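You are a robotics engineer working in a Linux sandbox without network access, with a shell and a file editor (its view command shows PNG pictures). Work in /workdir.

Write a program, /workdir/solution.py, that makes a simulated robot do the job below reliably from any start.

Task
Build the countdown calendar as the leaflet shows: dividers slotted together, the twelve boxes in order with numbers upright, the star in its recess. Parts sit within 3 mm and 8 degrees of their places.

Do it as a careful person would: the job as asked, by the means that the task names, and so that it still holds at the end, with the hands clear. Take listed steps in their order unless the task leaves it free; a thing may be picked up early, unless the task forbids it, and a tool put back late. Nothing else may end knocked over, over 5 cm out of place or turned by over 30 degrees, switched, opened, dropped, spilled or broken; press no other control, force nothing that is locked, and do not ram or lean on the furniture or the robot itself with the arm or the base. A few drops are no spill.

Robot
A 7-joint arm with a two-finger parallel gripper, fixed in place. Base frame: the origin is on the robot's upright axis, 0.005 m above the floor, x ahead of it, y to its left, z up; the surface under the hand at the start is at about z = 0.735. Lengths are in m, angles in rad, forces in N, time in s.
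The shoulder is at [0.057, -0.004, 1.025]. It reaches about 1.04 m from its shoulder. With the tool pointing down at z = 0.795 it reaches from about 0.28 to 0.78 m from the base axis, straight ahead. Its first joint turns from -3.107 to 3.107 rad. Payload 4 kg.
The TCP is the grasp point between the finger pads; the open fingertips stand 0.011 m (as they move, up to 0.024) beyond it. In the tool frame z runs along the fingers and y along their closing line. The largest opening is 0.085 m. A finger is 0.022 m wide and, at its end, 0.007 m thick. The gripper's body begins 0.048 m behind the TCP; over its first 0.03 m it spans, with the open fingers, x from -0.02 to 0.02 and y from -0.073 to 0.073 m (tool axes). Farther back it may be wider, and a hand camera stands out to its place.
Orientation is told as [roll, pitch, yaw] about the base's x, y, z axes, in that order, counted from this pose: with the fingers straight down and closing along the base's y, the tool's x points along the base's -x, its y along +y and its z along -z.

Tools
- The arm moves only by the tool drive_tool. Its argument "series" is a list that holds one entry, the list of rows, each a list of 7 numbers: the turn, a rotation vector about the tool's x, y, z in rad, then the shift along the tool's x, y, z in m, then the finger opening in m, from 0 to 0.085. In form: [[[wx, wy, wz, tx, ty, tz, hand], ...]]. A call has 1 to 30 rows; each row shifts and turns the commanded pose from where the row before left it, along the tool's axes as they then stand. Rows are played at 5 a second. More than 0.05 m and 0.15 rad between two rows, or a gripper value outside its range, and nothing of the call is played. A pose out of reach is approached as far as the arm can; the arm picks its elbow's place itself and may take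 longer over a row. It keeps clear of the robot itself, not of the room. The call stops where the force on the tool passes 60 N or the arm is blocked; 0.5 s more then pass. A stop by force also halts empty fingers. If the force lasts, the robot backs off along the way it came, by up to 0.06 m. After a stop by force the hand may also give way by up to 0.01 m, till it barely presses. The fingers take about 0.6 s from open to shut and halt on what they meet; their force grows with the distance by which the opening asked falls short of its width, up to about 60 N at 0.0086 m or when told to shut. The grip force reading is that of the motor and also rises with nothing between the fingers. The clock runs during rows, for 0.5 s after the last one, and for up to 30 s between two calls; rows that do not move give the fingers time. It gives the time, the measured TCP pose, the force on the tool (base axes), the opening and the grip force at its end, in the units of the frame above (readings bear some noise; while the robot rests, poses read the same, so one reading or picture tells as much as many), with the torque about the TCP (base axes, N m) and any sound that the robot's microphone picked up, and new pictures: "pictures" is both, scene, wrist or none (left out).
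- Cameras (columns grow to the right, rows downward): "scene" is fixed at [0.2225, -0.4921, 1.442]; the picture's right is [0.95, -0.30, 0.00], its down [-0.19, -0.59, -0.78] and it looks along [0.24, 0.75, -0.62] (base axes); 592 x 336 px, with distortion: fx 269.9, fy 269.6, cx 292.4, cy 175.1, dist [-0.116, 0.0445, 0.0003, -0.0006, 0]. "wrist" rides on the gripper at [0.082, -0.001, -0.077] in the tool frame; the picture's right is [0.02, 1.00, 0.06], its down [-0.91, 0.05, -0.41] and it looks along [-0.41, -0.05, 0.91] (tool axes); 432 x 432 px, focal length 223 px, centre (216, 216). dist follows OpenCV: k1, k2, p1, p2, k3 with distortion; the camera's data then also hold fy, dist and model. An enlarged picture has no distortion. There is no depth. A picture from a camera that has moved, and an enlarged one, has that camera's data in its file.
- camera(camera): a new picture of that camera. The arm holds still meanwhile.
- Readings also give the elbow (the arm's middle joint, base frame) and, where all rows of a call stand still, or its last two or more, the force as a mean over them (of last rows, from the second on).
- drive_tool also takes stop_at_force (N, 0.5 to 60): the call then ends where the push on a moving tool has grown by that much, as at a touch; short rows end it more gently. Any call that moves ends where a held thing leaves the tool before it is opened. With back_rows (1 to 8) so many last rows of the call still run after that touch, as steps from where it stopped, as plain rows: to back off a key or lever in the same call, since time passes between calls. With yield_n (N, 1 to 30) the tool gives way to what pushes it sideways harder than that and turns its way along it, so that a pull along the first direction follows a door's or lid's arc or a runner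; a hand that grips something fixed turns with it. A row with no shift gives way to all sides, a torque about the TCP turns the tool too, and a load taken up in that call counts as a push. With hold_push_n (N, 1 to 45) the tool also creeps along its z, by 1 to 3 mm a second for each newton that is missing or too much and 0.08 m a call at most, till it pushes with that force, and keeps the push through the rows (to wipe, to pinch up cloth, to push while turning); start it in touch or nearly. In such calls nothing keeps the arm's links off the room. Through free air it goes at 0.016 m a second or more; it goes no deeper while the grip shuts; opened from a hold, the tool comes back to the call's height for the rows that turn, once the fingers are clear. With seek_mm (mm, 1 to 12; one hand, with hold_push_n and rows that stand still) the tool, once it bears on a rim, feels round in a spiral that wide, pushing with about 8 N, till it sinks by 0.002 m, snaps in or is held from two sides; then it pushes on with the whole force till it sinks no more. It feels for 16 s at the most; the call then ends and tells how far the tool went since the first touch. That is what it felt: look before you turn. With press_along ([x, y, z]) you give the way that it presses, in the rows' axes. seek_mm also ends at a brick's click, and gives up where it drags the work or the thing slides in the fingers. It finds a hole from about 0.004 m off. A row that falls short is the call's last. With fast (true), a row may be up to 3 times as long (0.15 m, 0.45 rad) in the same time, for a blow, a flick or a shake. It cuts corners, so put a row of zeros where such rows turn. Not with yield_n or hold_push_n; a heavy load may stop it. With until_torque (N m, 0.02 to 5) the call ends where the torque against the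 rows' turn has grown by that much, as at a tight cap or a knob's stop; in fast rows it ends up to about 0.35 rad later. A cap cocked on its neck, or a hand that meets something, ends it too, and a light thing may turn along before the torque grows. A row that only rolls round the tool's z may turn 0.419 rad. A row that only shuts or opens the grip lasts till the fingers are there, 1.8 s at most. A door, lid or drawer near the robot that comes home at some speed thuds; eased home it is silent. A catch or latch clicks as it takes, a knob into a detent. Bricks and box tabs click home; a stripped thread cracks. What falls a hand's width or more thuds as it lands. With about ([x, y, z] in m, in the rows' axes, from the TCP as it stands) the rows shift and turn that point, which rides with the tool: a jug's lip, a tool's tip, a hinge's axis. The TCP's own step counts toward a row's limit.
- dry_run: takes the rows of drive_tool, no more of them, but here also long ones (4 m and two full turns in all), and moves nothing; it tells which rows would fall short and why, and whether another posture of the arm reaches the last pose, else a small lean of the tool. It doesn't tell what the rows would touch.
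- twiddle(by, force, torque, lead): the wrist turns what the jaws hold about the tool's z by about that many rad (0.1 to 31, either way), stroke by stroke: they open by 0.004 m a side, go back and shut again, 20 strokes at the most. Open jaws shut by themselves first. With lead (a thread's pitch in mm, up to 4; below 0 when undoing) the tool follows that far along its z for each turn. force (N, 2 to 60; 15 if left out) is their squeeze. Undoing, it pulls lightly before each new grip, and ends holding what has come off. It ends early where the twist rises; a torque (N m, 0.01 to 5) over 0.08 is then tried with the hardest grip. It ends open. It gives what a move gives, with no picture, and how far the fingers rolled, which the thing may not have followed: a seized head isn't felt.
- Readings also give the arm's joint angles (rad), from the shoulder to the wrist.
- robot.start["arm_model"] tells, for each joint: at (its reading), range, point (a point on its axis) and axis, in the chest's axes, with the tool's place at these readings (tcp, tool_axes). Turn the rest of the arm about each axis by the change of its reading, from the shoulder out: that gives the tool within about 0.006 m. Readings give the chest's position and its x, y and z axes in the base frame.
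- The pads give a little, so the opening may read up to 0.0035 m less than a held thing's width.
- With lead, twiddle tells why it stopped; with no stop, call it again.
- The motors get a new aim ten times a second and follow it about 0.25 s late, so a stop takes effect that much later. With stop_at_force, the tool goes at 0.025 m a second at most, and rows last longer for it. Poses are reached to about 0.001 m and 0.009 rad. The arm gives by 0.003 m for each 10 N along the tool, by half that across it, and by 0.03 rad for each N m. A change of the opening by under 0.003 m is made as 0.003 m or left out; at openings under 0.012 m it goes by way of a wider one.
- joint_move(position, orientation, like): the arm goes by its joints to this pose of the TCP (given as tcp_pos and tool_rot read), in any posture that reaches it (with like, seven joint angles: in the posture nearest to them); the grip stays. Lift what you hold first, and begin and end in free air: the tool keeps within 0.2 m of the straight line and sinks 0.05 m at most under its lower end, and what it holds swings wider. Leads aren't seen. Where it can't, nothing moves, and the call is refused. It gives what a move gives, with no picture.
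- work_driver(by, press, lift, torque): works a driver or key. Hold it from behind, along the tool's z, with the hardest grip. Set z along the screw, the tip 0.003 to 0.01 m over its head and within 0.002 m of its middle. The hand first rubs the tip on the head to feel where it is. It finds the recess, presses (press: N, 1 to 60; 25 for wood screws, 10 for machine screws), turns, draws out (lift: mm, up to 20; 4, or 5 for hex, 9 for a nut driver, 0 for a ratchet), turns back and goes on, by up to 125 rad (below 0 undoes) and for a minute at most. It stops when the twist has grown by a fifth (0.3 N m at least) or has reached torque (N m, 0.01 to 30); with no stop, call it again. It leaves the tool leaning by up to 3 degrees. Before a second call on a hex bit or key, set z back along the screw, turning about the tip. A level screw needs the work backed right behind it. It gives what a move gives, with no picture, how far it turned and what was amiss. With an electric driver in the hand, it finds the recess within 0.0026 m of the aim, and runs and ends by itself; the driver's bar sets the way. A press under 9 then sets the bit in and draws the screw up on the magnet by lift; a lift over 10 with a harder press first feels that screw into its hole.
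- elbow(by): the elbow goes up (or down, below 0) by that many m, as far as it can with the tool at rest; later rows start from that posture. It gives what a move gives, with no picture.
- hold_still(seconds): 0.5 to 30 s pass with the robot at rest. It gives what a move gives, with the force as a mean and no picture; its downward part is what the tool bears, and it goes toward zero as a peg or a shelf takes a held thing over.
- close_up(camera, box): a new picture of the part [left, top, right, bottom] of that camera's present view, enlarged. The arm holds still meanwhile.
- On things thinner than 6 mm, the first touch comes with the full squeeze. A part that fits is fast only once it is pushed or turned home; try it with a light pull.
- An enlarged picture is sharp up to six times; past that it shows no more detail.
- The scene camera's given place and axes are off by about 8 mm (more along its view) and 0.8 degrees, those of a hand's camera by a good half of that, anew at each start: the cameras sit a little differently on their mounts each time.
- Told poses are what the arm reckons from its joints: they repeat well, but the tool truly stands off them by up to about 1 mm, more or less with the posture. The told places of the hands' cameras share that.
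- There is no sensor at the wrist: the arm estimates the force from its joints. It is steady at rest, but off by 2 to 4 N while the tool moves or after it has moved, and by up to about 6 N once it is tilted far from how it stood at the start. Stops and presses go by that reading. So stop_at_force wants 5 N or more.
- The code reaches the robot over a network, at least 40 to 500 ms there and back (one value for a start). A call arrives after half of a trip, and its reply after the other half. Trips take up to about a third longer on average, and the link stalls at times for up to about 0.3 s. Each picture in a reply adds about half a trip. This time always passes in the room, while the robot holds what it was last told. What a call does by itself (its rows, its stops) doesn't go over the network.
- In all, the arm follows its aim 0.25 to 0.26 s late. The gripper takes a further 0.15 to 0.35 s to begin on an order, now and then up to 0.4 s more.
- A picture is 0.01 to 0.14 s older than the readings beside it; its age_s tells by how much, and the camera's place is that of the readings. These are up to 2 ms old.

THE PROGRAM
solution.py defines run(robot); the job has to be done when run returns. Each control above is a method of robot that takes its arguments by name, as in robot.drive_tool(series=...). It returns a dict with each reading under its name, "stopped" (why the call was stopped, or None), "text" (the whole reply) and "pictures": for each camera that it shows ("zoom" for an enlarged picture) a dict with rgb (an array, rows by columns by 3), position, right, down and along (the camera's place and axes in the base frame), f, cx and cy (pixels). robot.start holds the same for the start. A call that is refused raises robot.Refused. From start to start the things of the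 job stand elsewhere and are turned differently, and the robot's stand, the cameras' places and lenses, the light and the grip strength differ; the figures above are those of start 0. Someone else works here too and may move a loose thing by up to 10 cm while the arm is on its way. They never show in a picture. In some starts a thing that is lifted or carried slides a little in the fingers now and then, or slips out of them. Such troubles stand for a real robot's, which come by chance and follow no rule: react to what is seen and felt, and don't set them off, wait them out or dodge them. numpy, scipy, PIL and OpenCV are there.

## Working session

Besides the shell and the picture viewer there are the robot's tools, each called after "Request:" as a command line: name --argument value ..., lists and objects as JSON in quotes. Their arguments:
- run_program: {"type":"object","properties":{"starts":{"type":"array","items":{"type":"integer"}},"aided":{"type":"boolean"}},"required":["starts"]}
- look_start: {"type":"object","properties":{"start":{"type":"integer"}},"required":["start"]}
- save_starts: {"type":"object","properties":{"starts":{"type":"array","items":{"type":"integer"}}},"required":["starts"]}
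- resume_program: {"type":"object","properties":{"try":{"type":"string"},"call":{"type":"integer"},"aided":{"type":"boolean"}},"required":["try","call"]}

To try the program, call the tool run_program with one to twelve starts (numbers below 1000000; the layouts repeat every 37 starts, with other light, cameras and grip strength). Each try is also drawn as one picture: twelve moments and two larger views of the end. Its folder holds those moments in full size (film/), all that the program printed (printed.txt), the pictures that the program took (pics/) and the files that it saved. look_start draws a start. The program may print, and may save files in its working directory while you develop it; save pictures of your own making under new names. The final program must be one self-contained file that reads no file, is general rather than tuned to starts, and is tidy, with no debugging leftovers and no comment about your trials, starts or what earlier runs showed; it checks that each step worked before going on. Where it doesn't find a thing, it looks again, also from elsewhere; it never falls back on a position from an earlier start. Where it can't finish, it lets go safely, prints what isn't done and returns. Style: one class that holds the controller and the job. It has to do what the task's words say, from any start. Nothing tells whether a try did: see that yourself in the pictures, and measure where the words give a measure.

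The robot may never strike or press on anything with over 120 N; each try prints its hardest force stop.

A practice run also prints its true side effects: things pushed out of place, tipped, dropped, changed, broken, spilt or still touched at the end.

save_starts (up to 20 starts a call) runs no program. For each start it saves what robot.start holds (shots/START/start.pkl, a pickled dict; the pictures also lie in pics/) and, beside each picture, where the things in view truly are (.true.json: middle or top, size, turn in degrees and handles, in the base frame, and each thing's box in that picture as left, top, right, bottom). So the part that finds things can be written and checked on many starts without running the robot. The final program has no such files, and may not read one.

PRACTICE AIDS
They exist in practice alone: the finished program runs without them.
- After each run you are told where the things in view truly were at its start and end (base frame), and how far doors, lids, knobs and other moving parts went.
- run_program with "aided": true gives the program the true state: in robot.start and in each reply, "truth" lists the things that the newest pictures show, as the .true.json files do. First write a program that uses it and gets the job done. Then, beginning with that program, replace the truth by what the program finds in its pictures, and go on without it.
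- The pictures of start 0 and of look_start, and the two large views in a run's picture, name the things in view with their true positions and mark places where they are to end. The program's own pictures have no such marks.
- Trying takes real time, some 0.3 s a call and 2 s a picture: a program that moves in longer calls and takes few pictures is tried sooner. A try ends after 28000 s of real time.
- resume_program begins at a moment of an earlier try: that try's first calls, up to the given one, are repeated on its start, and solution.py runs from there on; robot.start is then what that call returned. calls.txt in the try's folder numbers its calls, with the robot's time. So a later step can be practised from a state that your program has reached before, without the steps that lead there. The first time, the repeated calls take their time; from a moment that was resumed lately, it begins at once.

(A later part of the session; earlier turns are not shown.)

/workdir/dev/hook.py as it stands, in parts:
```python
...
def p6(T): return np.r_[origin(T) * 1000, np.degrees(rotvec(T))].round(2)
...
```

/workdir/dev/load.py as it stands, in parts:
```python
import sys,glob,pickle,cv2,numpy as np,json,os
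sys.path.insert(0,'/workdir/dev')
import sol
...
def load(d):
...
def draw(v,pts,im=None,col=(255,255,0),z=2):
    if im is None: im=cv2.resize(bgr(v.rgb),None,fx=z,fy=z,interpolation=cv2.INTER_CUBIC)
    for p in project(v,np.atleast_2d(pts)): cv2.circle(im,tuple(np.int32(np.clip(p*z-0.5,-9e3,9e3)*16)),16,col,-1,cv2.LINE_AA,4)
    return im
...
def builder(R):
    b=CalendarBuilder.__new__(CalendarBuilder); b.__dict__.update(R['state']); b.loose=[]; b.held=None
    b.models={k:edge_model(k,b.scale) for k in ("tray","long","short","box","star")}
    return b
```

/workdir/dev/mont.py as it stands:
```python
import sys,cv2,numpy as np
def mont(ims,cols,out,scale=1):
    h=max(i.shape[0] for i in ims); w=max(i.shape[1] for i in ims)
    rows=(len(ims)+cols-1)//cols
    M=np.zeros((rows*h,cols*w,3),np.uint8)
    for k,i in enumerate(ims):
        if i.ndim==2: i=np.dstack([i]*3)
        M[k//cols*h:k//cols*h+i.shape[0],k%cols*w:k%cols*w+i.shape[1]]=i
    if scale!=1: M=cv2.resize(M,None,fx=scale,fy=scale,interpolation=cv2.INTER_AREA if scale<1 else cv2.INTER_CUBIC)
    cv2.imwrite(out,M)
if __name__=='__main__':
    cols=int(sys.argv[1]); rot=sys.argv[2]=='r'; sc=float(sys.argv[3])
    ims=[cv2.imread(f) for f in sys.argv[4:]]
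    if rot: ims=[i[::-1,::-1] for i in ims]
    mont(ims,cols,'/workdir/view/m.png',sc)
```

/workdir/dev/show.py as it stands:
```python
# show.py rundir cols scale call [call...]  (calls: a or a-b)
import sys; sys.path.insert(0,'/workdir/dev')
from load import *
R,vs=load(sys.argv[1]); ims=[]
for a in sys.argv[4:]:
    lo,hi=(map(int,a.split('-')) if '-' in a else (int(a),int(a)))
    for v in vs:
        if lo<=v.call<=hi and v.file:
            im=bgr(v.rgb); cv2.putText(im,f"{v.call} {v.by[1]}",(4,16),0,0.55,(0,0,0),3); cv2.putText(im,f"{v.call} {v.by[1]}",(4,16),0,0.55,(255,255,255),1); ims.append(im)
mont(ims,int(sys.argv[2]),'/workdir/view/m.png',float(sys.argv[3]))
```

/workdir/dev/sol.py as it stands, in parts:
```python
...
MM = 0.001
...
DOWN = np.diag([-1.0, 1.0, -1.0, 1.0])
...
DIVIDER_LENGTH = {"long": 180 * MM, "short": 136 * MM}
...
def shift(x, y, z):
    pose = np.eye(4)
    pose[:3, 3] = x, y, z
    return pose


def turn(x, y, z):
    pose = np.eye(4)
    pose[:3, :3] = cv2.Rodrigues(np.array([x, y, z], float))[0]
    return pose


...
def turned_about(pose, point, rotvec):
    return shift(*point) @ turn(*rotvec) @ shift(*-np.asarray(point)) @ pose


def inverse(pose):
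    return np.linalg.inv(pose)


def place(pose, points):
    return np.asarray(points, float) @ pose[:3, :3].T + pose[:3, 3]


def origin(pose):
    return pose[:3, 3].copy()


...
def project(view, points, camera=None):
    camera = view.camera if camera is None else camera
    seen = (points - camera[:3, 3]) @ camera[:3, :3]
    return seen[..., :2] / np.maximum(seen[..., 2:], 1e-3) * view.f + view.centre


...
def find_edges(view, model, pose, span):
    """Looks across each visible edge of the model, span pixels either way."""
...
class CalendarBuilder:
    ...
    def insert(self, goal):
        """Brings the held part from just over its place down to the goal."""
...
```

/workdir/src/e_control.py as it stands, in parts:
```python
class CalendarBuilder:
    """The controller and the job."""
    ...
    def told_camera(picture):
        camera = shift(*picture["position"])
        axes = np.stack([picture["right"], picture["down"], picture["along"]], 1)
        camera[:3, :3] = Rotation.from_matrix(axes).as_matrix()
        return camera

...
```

View /workdir/view/m.png

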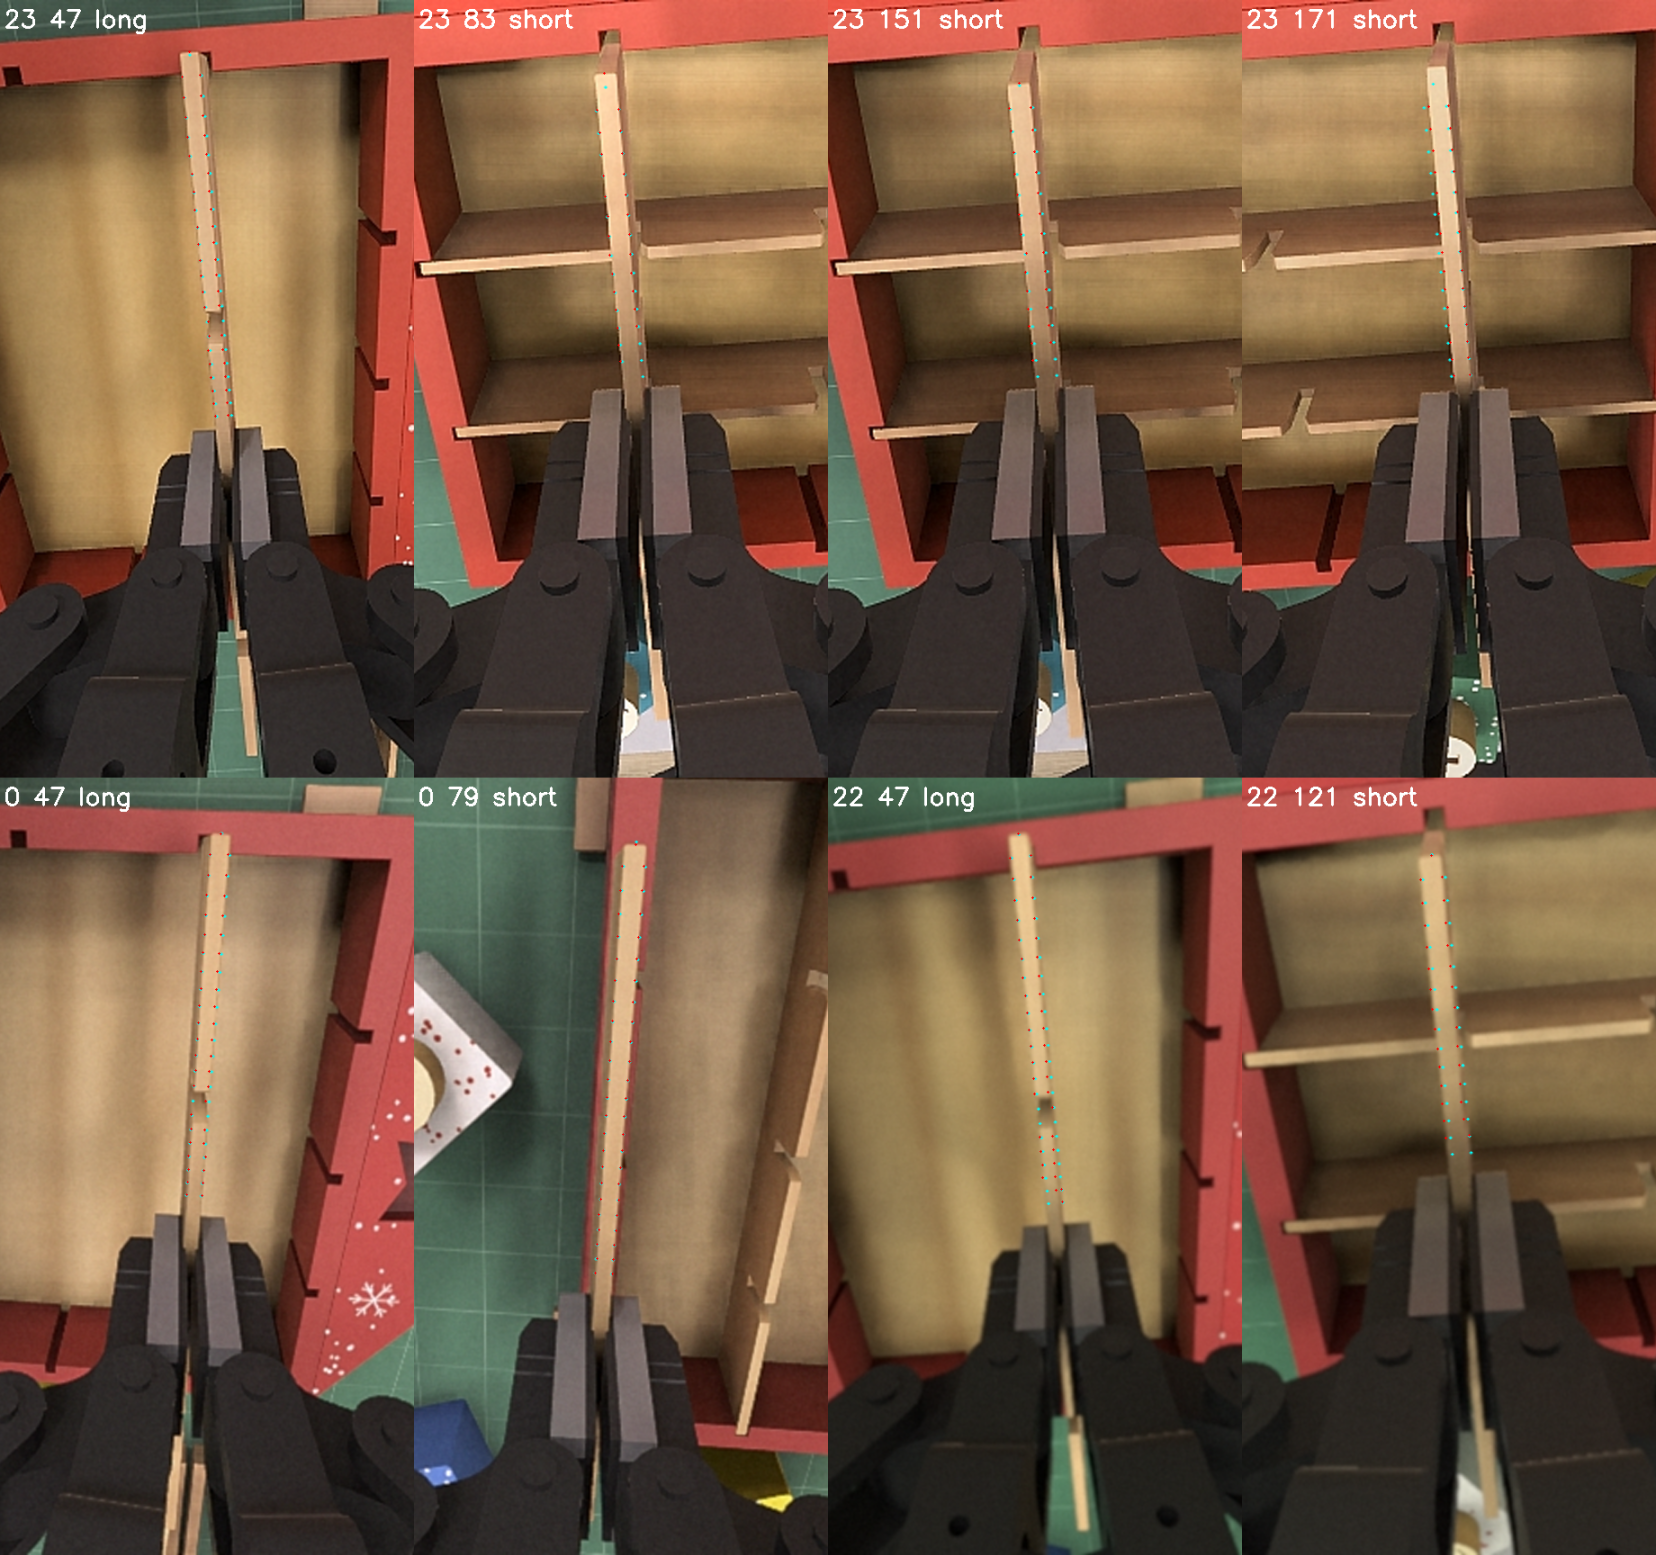

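```bash
cd /workdir && grep -v "loose box" runs/013_start23/log.txt | cut -c1-150 | awk -F'[][]' '$2>=266' | grep -E "hold|====|TROUB|gripped|STOP|sunk" | head -70; cat > /tmp/a.py <<'E'
import sys; sys.path.insert(0,'/workdir/dev')
from load import *
ims=[]
R,vs=load(f'runs/013_start23'); b=builder(R)
for i,kind,p0,p1 in R['extra']['hold']:
    v=vs[i]; m=b.models[kind]
    if v.call in (83,151,171):
        # pixel measures from the montage (x0.9, z=2)
        obs={83:(73,720,44),151:(86,737,49),171:(67,687,41)}[v.call]
        L=DIVIDER_LENGTH[kind]*b.scale/2; s=np.sign(p0[0,0])
        P=np.array([[s*L,0,0],[-s*L,0,0],[s*L,0,-0.03*b.scale]])
        def err(x):
            pose=shift(x[0]*MM,0,x[1]*MM)@turned_about(p0,[0,0,0.018],[0,np.radians(x[2]),0])
            return project(v,place(v.tool@pose,P))[:,1]-np.array(obs)/1.8
        r=least_squares(err,[0,0,0]); print(v.call,v.f,r.x,err([0,0,0]), '\n', np.linalg.inv(r.jac))
    if kind in('box','star'):
        im=draw(v,place(v.tool@p0,m.points[find_edges(v,m,v.tool@p0,8).sought]),z=1); cv2.putText(im,f"{v.call}",(4,20),0,0.6,(255,255,255),2); ims.append(im)
mont(ims,5,'/workdir/view/m.png',0.8)
E
python3 /tmp/a.py
```

```text
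[266] ===== box 1
[271] gripped -3.286 0 [-0.1, 2.5, -0.6] [ 0.07  0.21  0.39  0.    0.11 -0.  ]
[271] TROUBLE the fingers missed it [  26.29 -133.13   21.78    0.12    0.07 -116.24]
[284] gripped -0.08597 8.1 [-2.7, 3.6, -0.3] [ 0.05  0.2  -0.21  0.29 -0.   -0.14]
[287] hold 0.6344 59 [ 1.6354  0.0343 -0.5646] [-0.1448 -0.5908  0.1918] [ 1.5839  0.0343 14.0804]
[291] sunk [-0.1722  0.2202  0.6119] [-1.0, 3.3, -0.4]
[295] ===== box 2
[300] gripped -0.08597 7.7 [-0.8, 1.3, 0.3] [ 0.15 -0.14 -0.41  0.11  0.29  0.12]
[303] hold 0.7957 74 [ 0.1038 -0.4301  0.4203] [-0.2224 -0.1538 -2.4197] [-0.1224 -0.4301 15.2642]
[307] sunk [ 0.1019  0.3945 -0.0875] [-1.0, 0.8, -0.4]
[311] ===== box 3
[316] gripped -0.08597 9 [-1.6, 2.3, 0.4] [-0.03  0.08  0.29 -0.   -0.11 -0.05]
[319] hold 0.8152 75 [-0.2008 -0.5126  0.0929] [-0.8649 -0.1111  0.4003] [-0.1458 -0.5126 14.2377]
[323] sunk [-0.0356 -0.1541 -0.253 ] [-0.9, 3.7, -1.0]
[327] ===== box 4
[332] gripped -0.08597 7.7 [0.2, 0.1, -0.9] [ 0.27  0.54  0.19  0.23 -0.06  0.04]
[335] hold 0.9224 107 [-0.0104 -0.6507  0.7594] [-0.2005 -0.0881 -3.1107] [-0.2714 -0.6507 15.0046]
[339] sunk [ 0.065   0.2238 -0.2271] [-2.1, 3.4, -1.0]
[343] TROUBLE it doesn't sit in its place [  64.83   42.21   81.68    0.06    0.26 -138.18]
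[351] ===== box 5
[356] gripped -0.08597 7.5 [-1.0, 2.0, 0.3] [-0.33 -0.22  0.09  0.   -0.11  0.06]
[359] hold 0.8925 83 [ 0.2425 -0.627   0.0638] [-0.2535 -0.3452  0.6124] [ 0.597 -0.627 14.408]
[363] sunk [-0.4613 -0.2077 -0.0273] [1.7, 2.8, -1.1]
[367] ===== box 6
[372] gripped -0.08597 7.4 [-0.4, 2.5, -0.8] [ 0.02 -0.19 -0.21  0.   -0.29  0.13]
[375] hold 0.914 85 [-0.2116 -0.6728  0.2286] [-1.1844  0.3533 -0.1656] [-0.1601 -0.6728 14.8733]
[379] sunk [-0.6142 -0.0303  0.1217] [0.3, 1.1, 1.3]
[383] ===== box 7
[388] gripped -0.08597 7.3 [-1.6, 4.3, -0.3] [ 0.28  0.54 -0.11  0.17 -0.   -0.02]
[391] hold 0.9675 119 [-0.1317 -0.6138  0.8826] [-0.3297 -0.0765 -0.0478] [-0.4078 -0.6138 15.4275]
[395] sunk [ 0.2028 -0.3772 -0.249 ] [-0.3, 2.0, -0.7]
[399] ===== box 8
[404] gripped -0.486 6.1 [0.1, 2.2, 0.9] [ 0.12  0.23 -0.01  0.29 -0.11  0.24]
[407] hold 0.8526 81 [ 0.1233 -0.4997  1.7538] [ 0.5414  0.7347 -3.0901] [ 0.0316 -0.4997 16.1991]
[411] sunk [-0.6464  0.2158  0.3733] [0.5, 3.3, 0.1]
[415] ===== box 9
[420] gripped -0.08597 6.8 [0.8, 1.2, -0.9] [-0.08  0.22  0.29  0.17 -0.11  0.14]
[423] hold 0.8723 82 [-0.016  -0.6121  0.6867] [-0.6528  0.0444  0.2932] [ 0.0935 -0.6121 14.8314]
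[427] sunk [ 0.5844 -0.0038  0.0515] [-1.0, 3.1, -0.1]
[431] ===== box 10
[436] gripped -0.08597 8.8 [-0.4, 2.1, -0.5] [ 0.23 -0.03 -0.31  0.    0.   -0.04]
[439] hold 0.9009 100 [-0.4818 -0.6371  0.7948] [-0.8161  0.6429 -0.2966] [-0.7118 -0.6371 15.5396]
[443] sunk [ 0.083  -0.3474 -0.2447] [1.8, 0.8, -1.6]
[447] ===== box 11
[452] gripped -0.08597 7.1 [-1.3, 3.5, 0.3] [-0.1   0.02  0.09 -0.11  0.17  0.03]
[455] hold 0.8172 76 [-0.1548 -0.5831 -0.1267] [-0.4706  0.0432 -0.4963] [-0.0936 -0.5831 14.2184]
[459] sunk [-0.0045 -0.3645  0.1619] [1.0, 3.8, -1.1]
[463] ===== box 12
[468] gripped -0.08597 7.9 [1.3, 2.8, 1.2] [0.17 0.17 0.29 0.   0.   0.26]
[471] hold 0.7798 85 [-0.2188 -0.6173  0.4878] [-0.3176  0.0369 -0.3401] [-0.3942 -0.6173 14.6326]
[475] sunk [ 0.3637  0.4747 -0.0535] [-0.2, 1.0, 1.6]
[479] ===== star 0
[484] gripped -0.1219 20.4 [-0.1, 0.8, -0.7] [-0.22  0.07 -0.21  0.11 -0.   -0.08]
[487] hold 0.8222 37 [ 2.0511 -0.5692  0.6317] [0.1363 0.3373 3.2778] [ 2.2718  1.7525 13.1941]
[491] sunk [-0.2182  0.2174 -0.1956] [1.1, 2.4, -0.4]
83 404.9 [ 0.7161  4.5643 -0.7584] [ 7.9622 11.4718  4.2232] 
 [[-0.0272  0.0596 -0.2924]
 [-0.399  -0.3884  0.6989]
 [ 0.4014 -0.0267 -0.4891]]
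151 404.9 [0.0742 0.0575 0.3834] [-0.2752  1.4041  0.5281] 
 [[-0.0078  0.0589 -0.3031]
 [-0.3836 -0.3664  0.6635]
 [ 0.3679 -0.0319 -0.4474]]
171 404.9 [-0.0593 12.2732 -0.4635] [ 9.506  30.4407  5.153 ] 
 [[-0.0374  0.0625 -0.2985]
 [-0.4183 -0.4311  0.7463]
 [ 0.4356 -0.0266 -0.5244]]
```

View /workdir/view/m.png

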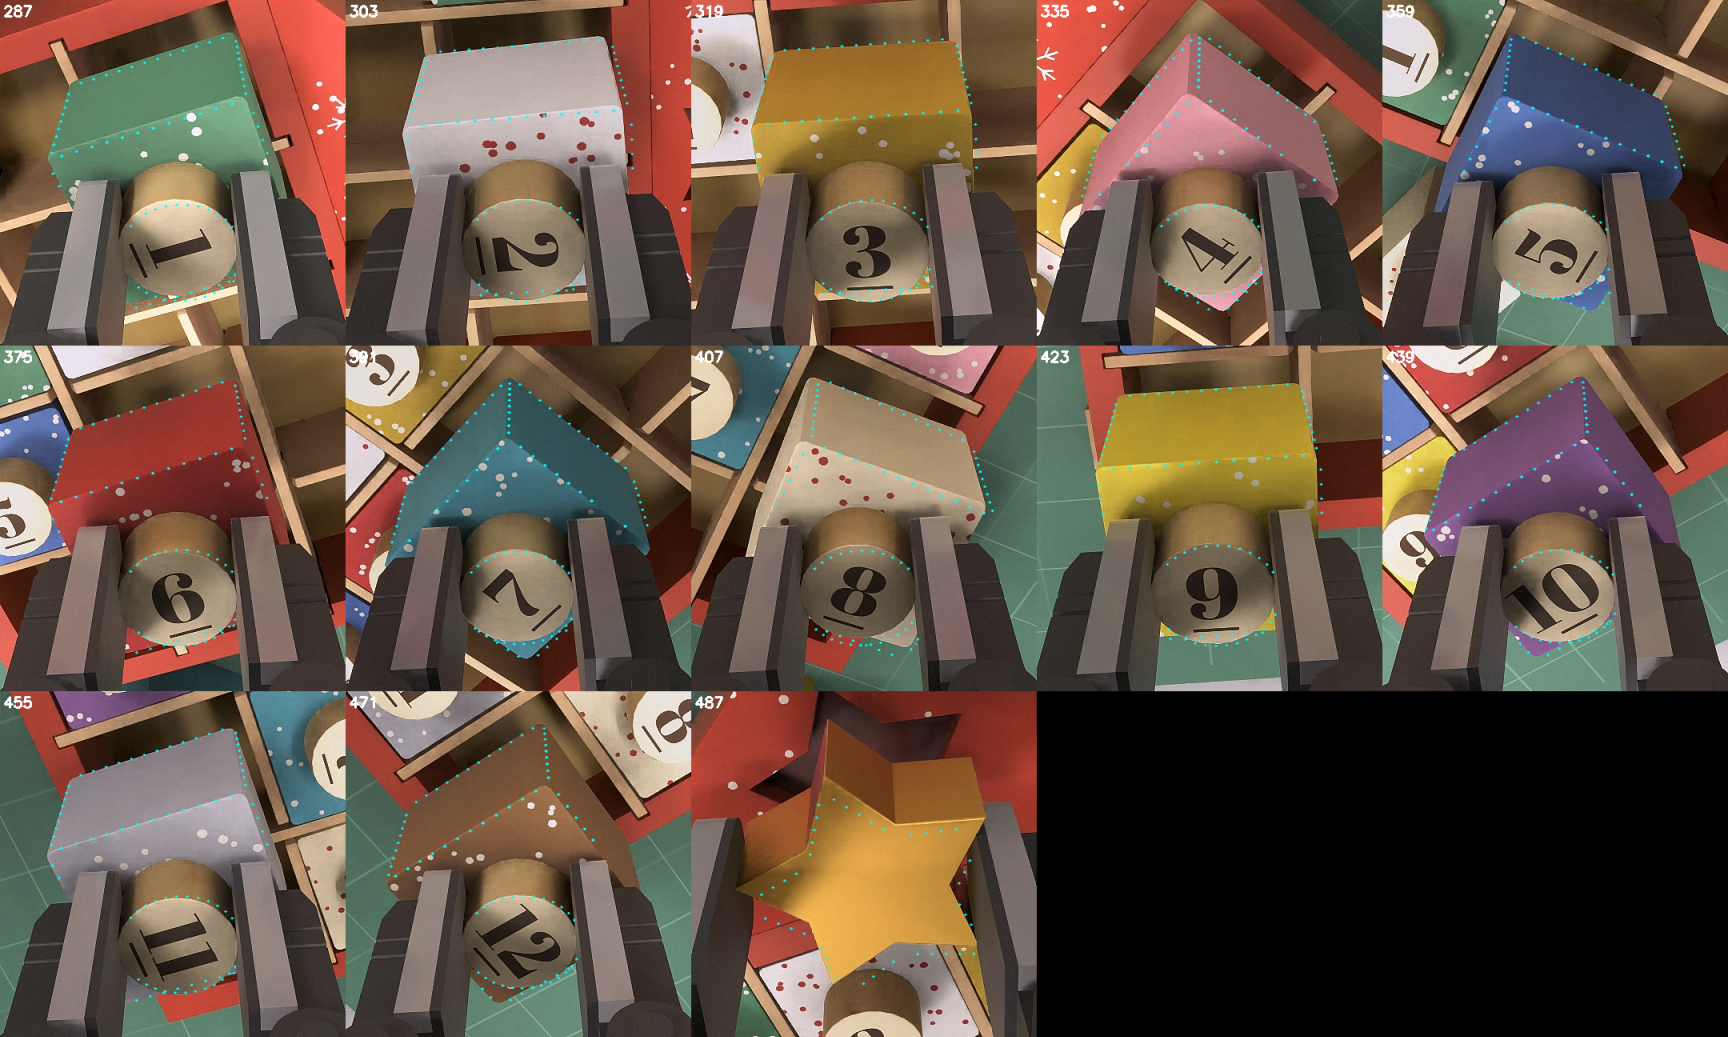

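```bash
cd /workdir && cat > dev/rec.py <<'E'
# rec.py rundir a-b ... : print calls
import sys; sys.path.insert(0,'/workdir/dev')
from load import *
R=pickle.load(open(sys.argv[1]+'/rec.pkl','rb')); tray=R['state']['tray']
def toolof(q): return shift(*q["tcp_pos"]) @ turn(*Rotation.from_euler("xyz", q["tool_rot"]).as_rotvec()) @ DOWN
for a in sys.argv[2:]:
    lo,hi=map(int,a.split('-'))
    for i in range(lo,min(hi,len(R['rec']))+1):
        n,k,q=R['rec'][i-1]
        if 'tcp_pos' in q: print(i,n[:5],len(k['series'][0]) if 'series' in k else k,q['clock'],p6(inverse(tray)@toolof(q)@DOWN).round(1),q['force'],q['wrist_torque'],q['finger_gap'],q['grasp_force'],(q['stopped'] or '')[:60],q.get('heard',''))
E
python3 dev/rec.py runs/013_start23 76-83 164-172 250-258;  grep -E "loose (short|long)" runs/013_start23/log.txt; python3 dev/show.py runs/013_start23 3 1 77 165 252
```

```text
76 drive 26 114.8 [204.6  49.8  60.2   0.2  -0.  176.6] [2.1, 3.3, -0.3] [-0.59, 0.32, -0.01] 0.085 0.1  
78 drive 3 116.7 [203.1  50.6  26.5  -0.4  -0.2 176.7] [-0.8, 1.5, -1.0] [-0.21, -0.24, -0.17] 0.0113 0.0  
79 drive 7 118.7 [203.3  50.4   5.3  -0.4  -0.2 176.7] [-1.9, 2.5, -0.5] [-0.39, -0.33, -0.16] 0.0113 0.1  
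80 drive 2 120.1 [203.5  50.3   5.4   0.2  -0.4 176.7] [-0.7, 2.0, 0.2] [-0.34, -0.18, -0.21] 0.0027 29.7  
81 drive 3 121.4 [203.2  50.   17.1   0.2  -0.4 176.8] [2.4, 2.4, 0.8] [-0.37, 0.15, -0.33] 0.0027 29.6  
82 drive 16 125.2 [-40.9   0.6  54.6  -0.2  -0.2 -90.3] [-0.1, 2.4, 0.4] [-0.51, -0.11, -0.1] 0.0027 29.3  
164 drive 14 223.3 [ 220.3   80.3   59.6   -0.3    0.2 -179.7] [-0.5, 2.2, 0.3] [-0.43, -0.03, -0.1] 0.0846 0.0  
166 drive 3 224.7 [220.3  80.8  26.    0.3   0.3 180. ] [-0.4, 2.9, -1.5] [-0.45, -0.12, -0.1] 0.0113 0.0  
167 drive 7 226.7 [220.4  80.    5.3   0.3   0.3 180. ] [0.1, 2.4, 0.0] [-0.34, -0.08, 0.0] 0.0113 0.2  
168 drive 2 228.1 [ 219.4   80.2    5.5   -0.     0.3 -179.9] [-0.6, 1.5, -0.7] [-0.35, -0.11, -0.03] 0.0027 29.4  
169 drive 3 229.2 [ 219.7   80.4   17.3   -0.     0.3 -179.9] [-0.8, 2.3, 0.4] [-0.49, -0.1, -0.23] 0.0027 29.6  
170 drive 15 232.8 [ 44.5  -1.8  54.6   0.1  -0.1 -90. ] [0.2, 2.0, -0.6] [-0.29, 0.05, -0.12] 0.0027 29.5  
251 drive 15 329.3 [ 220.1  126.    60.    -0.4   -2.8 -179.8] [-0.8, 2.4, -1.3] [-0.37, -0.01, 0.05] 0.085 0.0  
253 drive 3 331.2 [ 219.6  125.    26.4   -0.4   -3.  -179.8] [-0.3, 2.5, -1.1] [-0.42, 0.0, -0.09] 0.0113 0.0  
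254 drive 7 333.2 [ 219.2  123.9    4.8   -0.4   -3.  -179.8] [-1.2, 1.8, -0.3] [-0.3, -0.11, 0.01] 0.0113 0.0  
255 drive 2 334.4 [ 219.2  124.1    5.    -0.4   -2.9 -179.6] [-0.3, 2.8, 0.4] [-0.35, -0.09, 0.01] 0.0027 29.9  
256 drive 3 335.6 [ 218.9  124.    16.7   -0.4   -3.  -179.8] [-1.0, 1.9, -0.7] [-0.42, -0.1, -0.2] 0.0027 30.3  
257 drive 16 339.4 [  0.4  -0.1  54.2   0.   -0.  -90.2] [0.8, 2.5, -0.4] [-0.48, 0.02, -0.08] 0.0027 29.6  
[39] loose short 0 0.8252 [219.19  79.13  -3.87   0.     0.    -0.03]
[39] loose short 0 0.9263 [219.28 122.92  -4.23  -1.81   0.04   0.  ]
[39] loose short 0 0.8918 [203.56  48.69  -3.87   0.     0.   176.53]
[39] loose long 0 0.7859 [-227.47   56.33   -3.87    0.      0.     -0.05]
[39] loose long 0 0.8736 [-227.3   109.77   -4.19   -2.48    0.04   -0.01]
```

View /workdir/view/m.png

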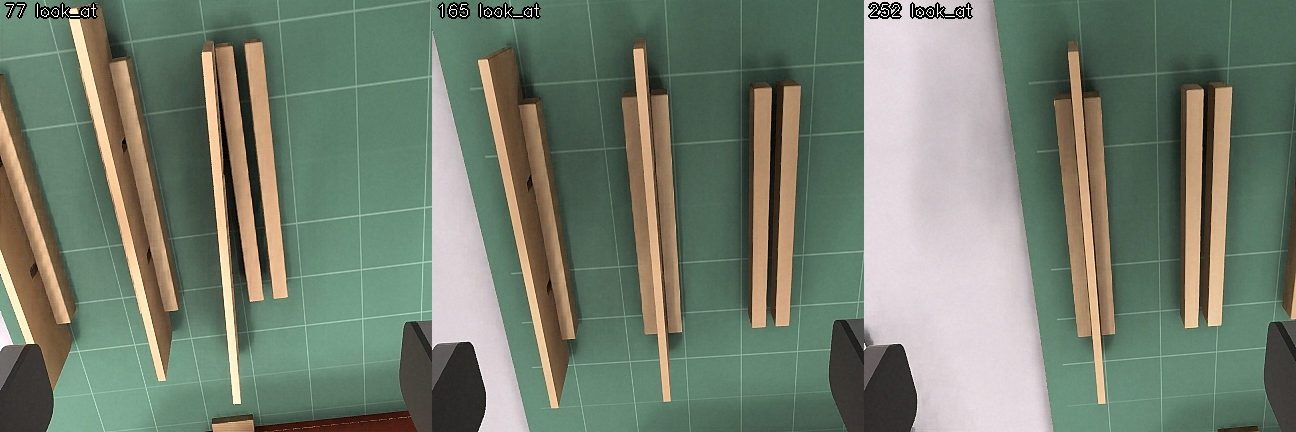

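```bash
cd /workdir
grep -E "^\[34[0-9]\]|^\[351\]" runs/013_start23/log.txt | cut -c1-150 | head; cat > /tmp/a.py <<'E'
import sys; sys.path.insert(0,'/workdir/dev')
from load import *
M=[];S=[]
for k in range(37):
    s=pickle.load(open(f'shots/{k}/start.pkl','rb'))
    T=shift(*s["tcp_pos"]) @ turn(*Rotation.from_euler("xyz", s["tool_rot"]).as_rotvec()) @ DOWN
    m=inverse(T)@CalendarBuilder.told_camera(s['pictures']['wrist']); M.append([*origin(m)*1000,*m[:3,2],s['pictures']['wrist']['f'],s['joint angles'][2]])
    S.append([*s['pictures']['scene']['position'],s['pictures']['scene']['f']])
M=np.array(M);S=np.array(S); print(M.min(0),M.max(0),M.std(0),sep='\n'); print(S.min(0),S.max(0))
E
python3 /tmp/a.py; python3 dev/show.py runs/013_start23 3 1 343 268 4
```

```text
[343] look box ('box', 4, np.float32(0.71), array([-0.12,  0.11,  0.13, -0.01, -5.03,  1.73]))
[343] TROUBLE it doesn't sit in its place [  64.83   42.21   81.68    0.06    0.26 -138.18]
[351] found box 2 0.9636 [-21.11  41.54  11.71   0.34   0.48   0.51]
[351] found box 1 0.959 [-63.5   40.5   13.24  -0.01  -2.65   0.11]
[351] found box 3 0.9565 [21.26 41.11  9.77  0.58 -0.18  0.2 ]
[351] found box 4 0.9251 [62.44 42.99 13.87  2.18 -0.71  0.65]
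[351] found long 0 0.6312 [43.5  18.88 -3.87  0.    0.   89.92]
[351] found short 0 0.6236 [ 0.17 -0.52 -3.87  0.    0.   90.04]
[351] ===== box 5
[351] grasp 0.4638 1.608 [  -0.      0.     14.43   -0.     -0.   -150.  ] 0
[ 73.9097  -5.4908 -82.6     -0.5069  -0.0695   0.8616 221.9     -1.672 ]
[ 85.6329   6.9372 -75.597   -0.3521   0.0623   0.9349 281.9      0.072 ]
[ 3.0268  3.4407  2.0346  0.0428  0.0407  0.0201 20.1981  0.5851]
[  0.0506  -0.6441   1.2741 188.9   ] [  0.4034   0.6527   1.4541 305.5   ]
```

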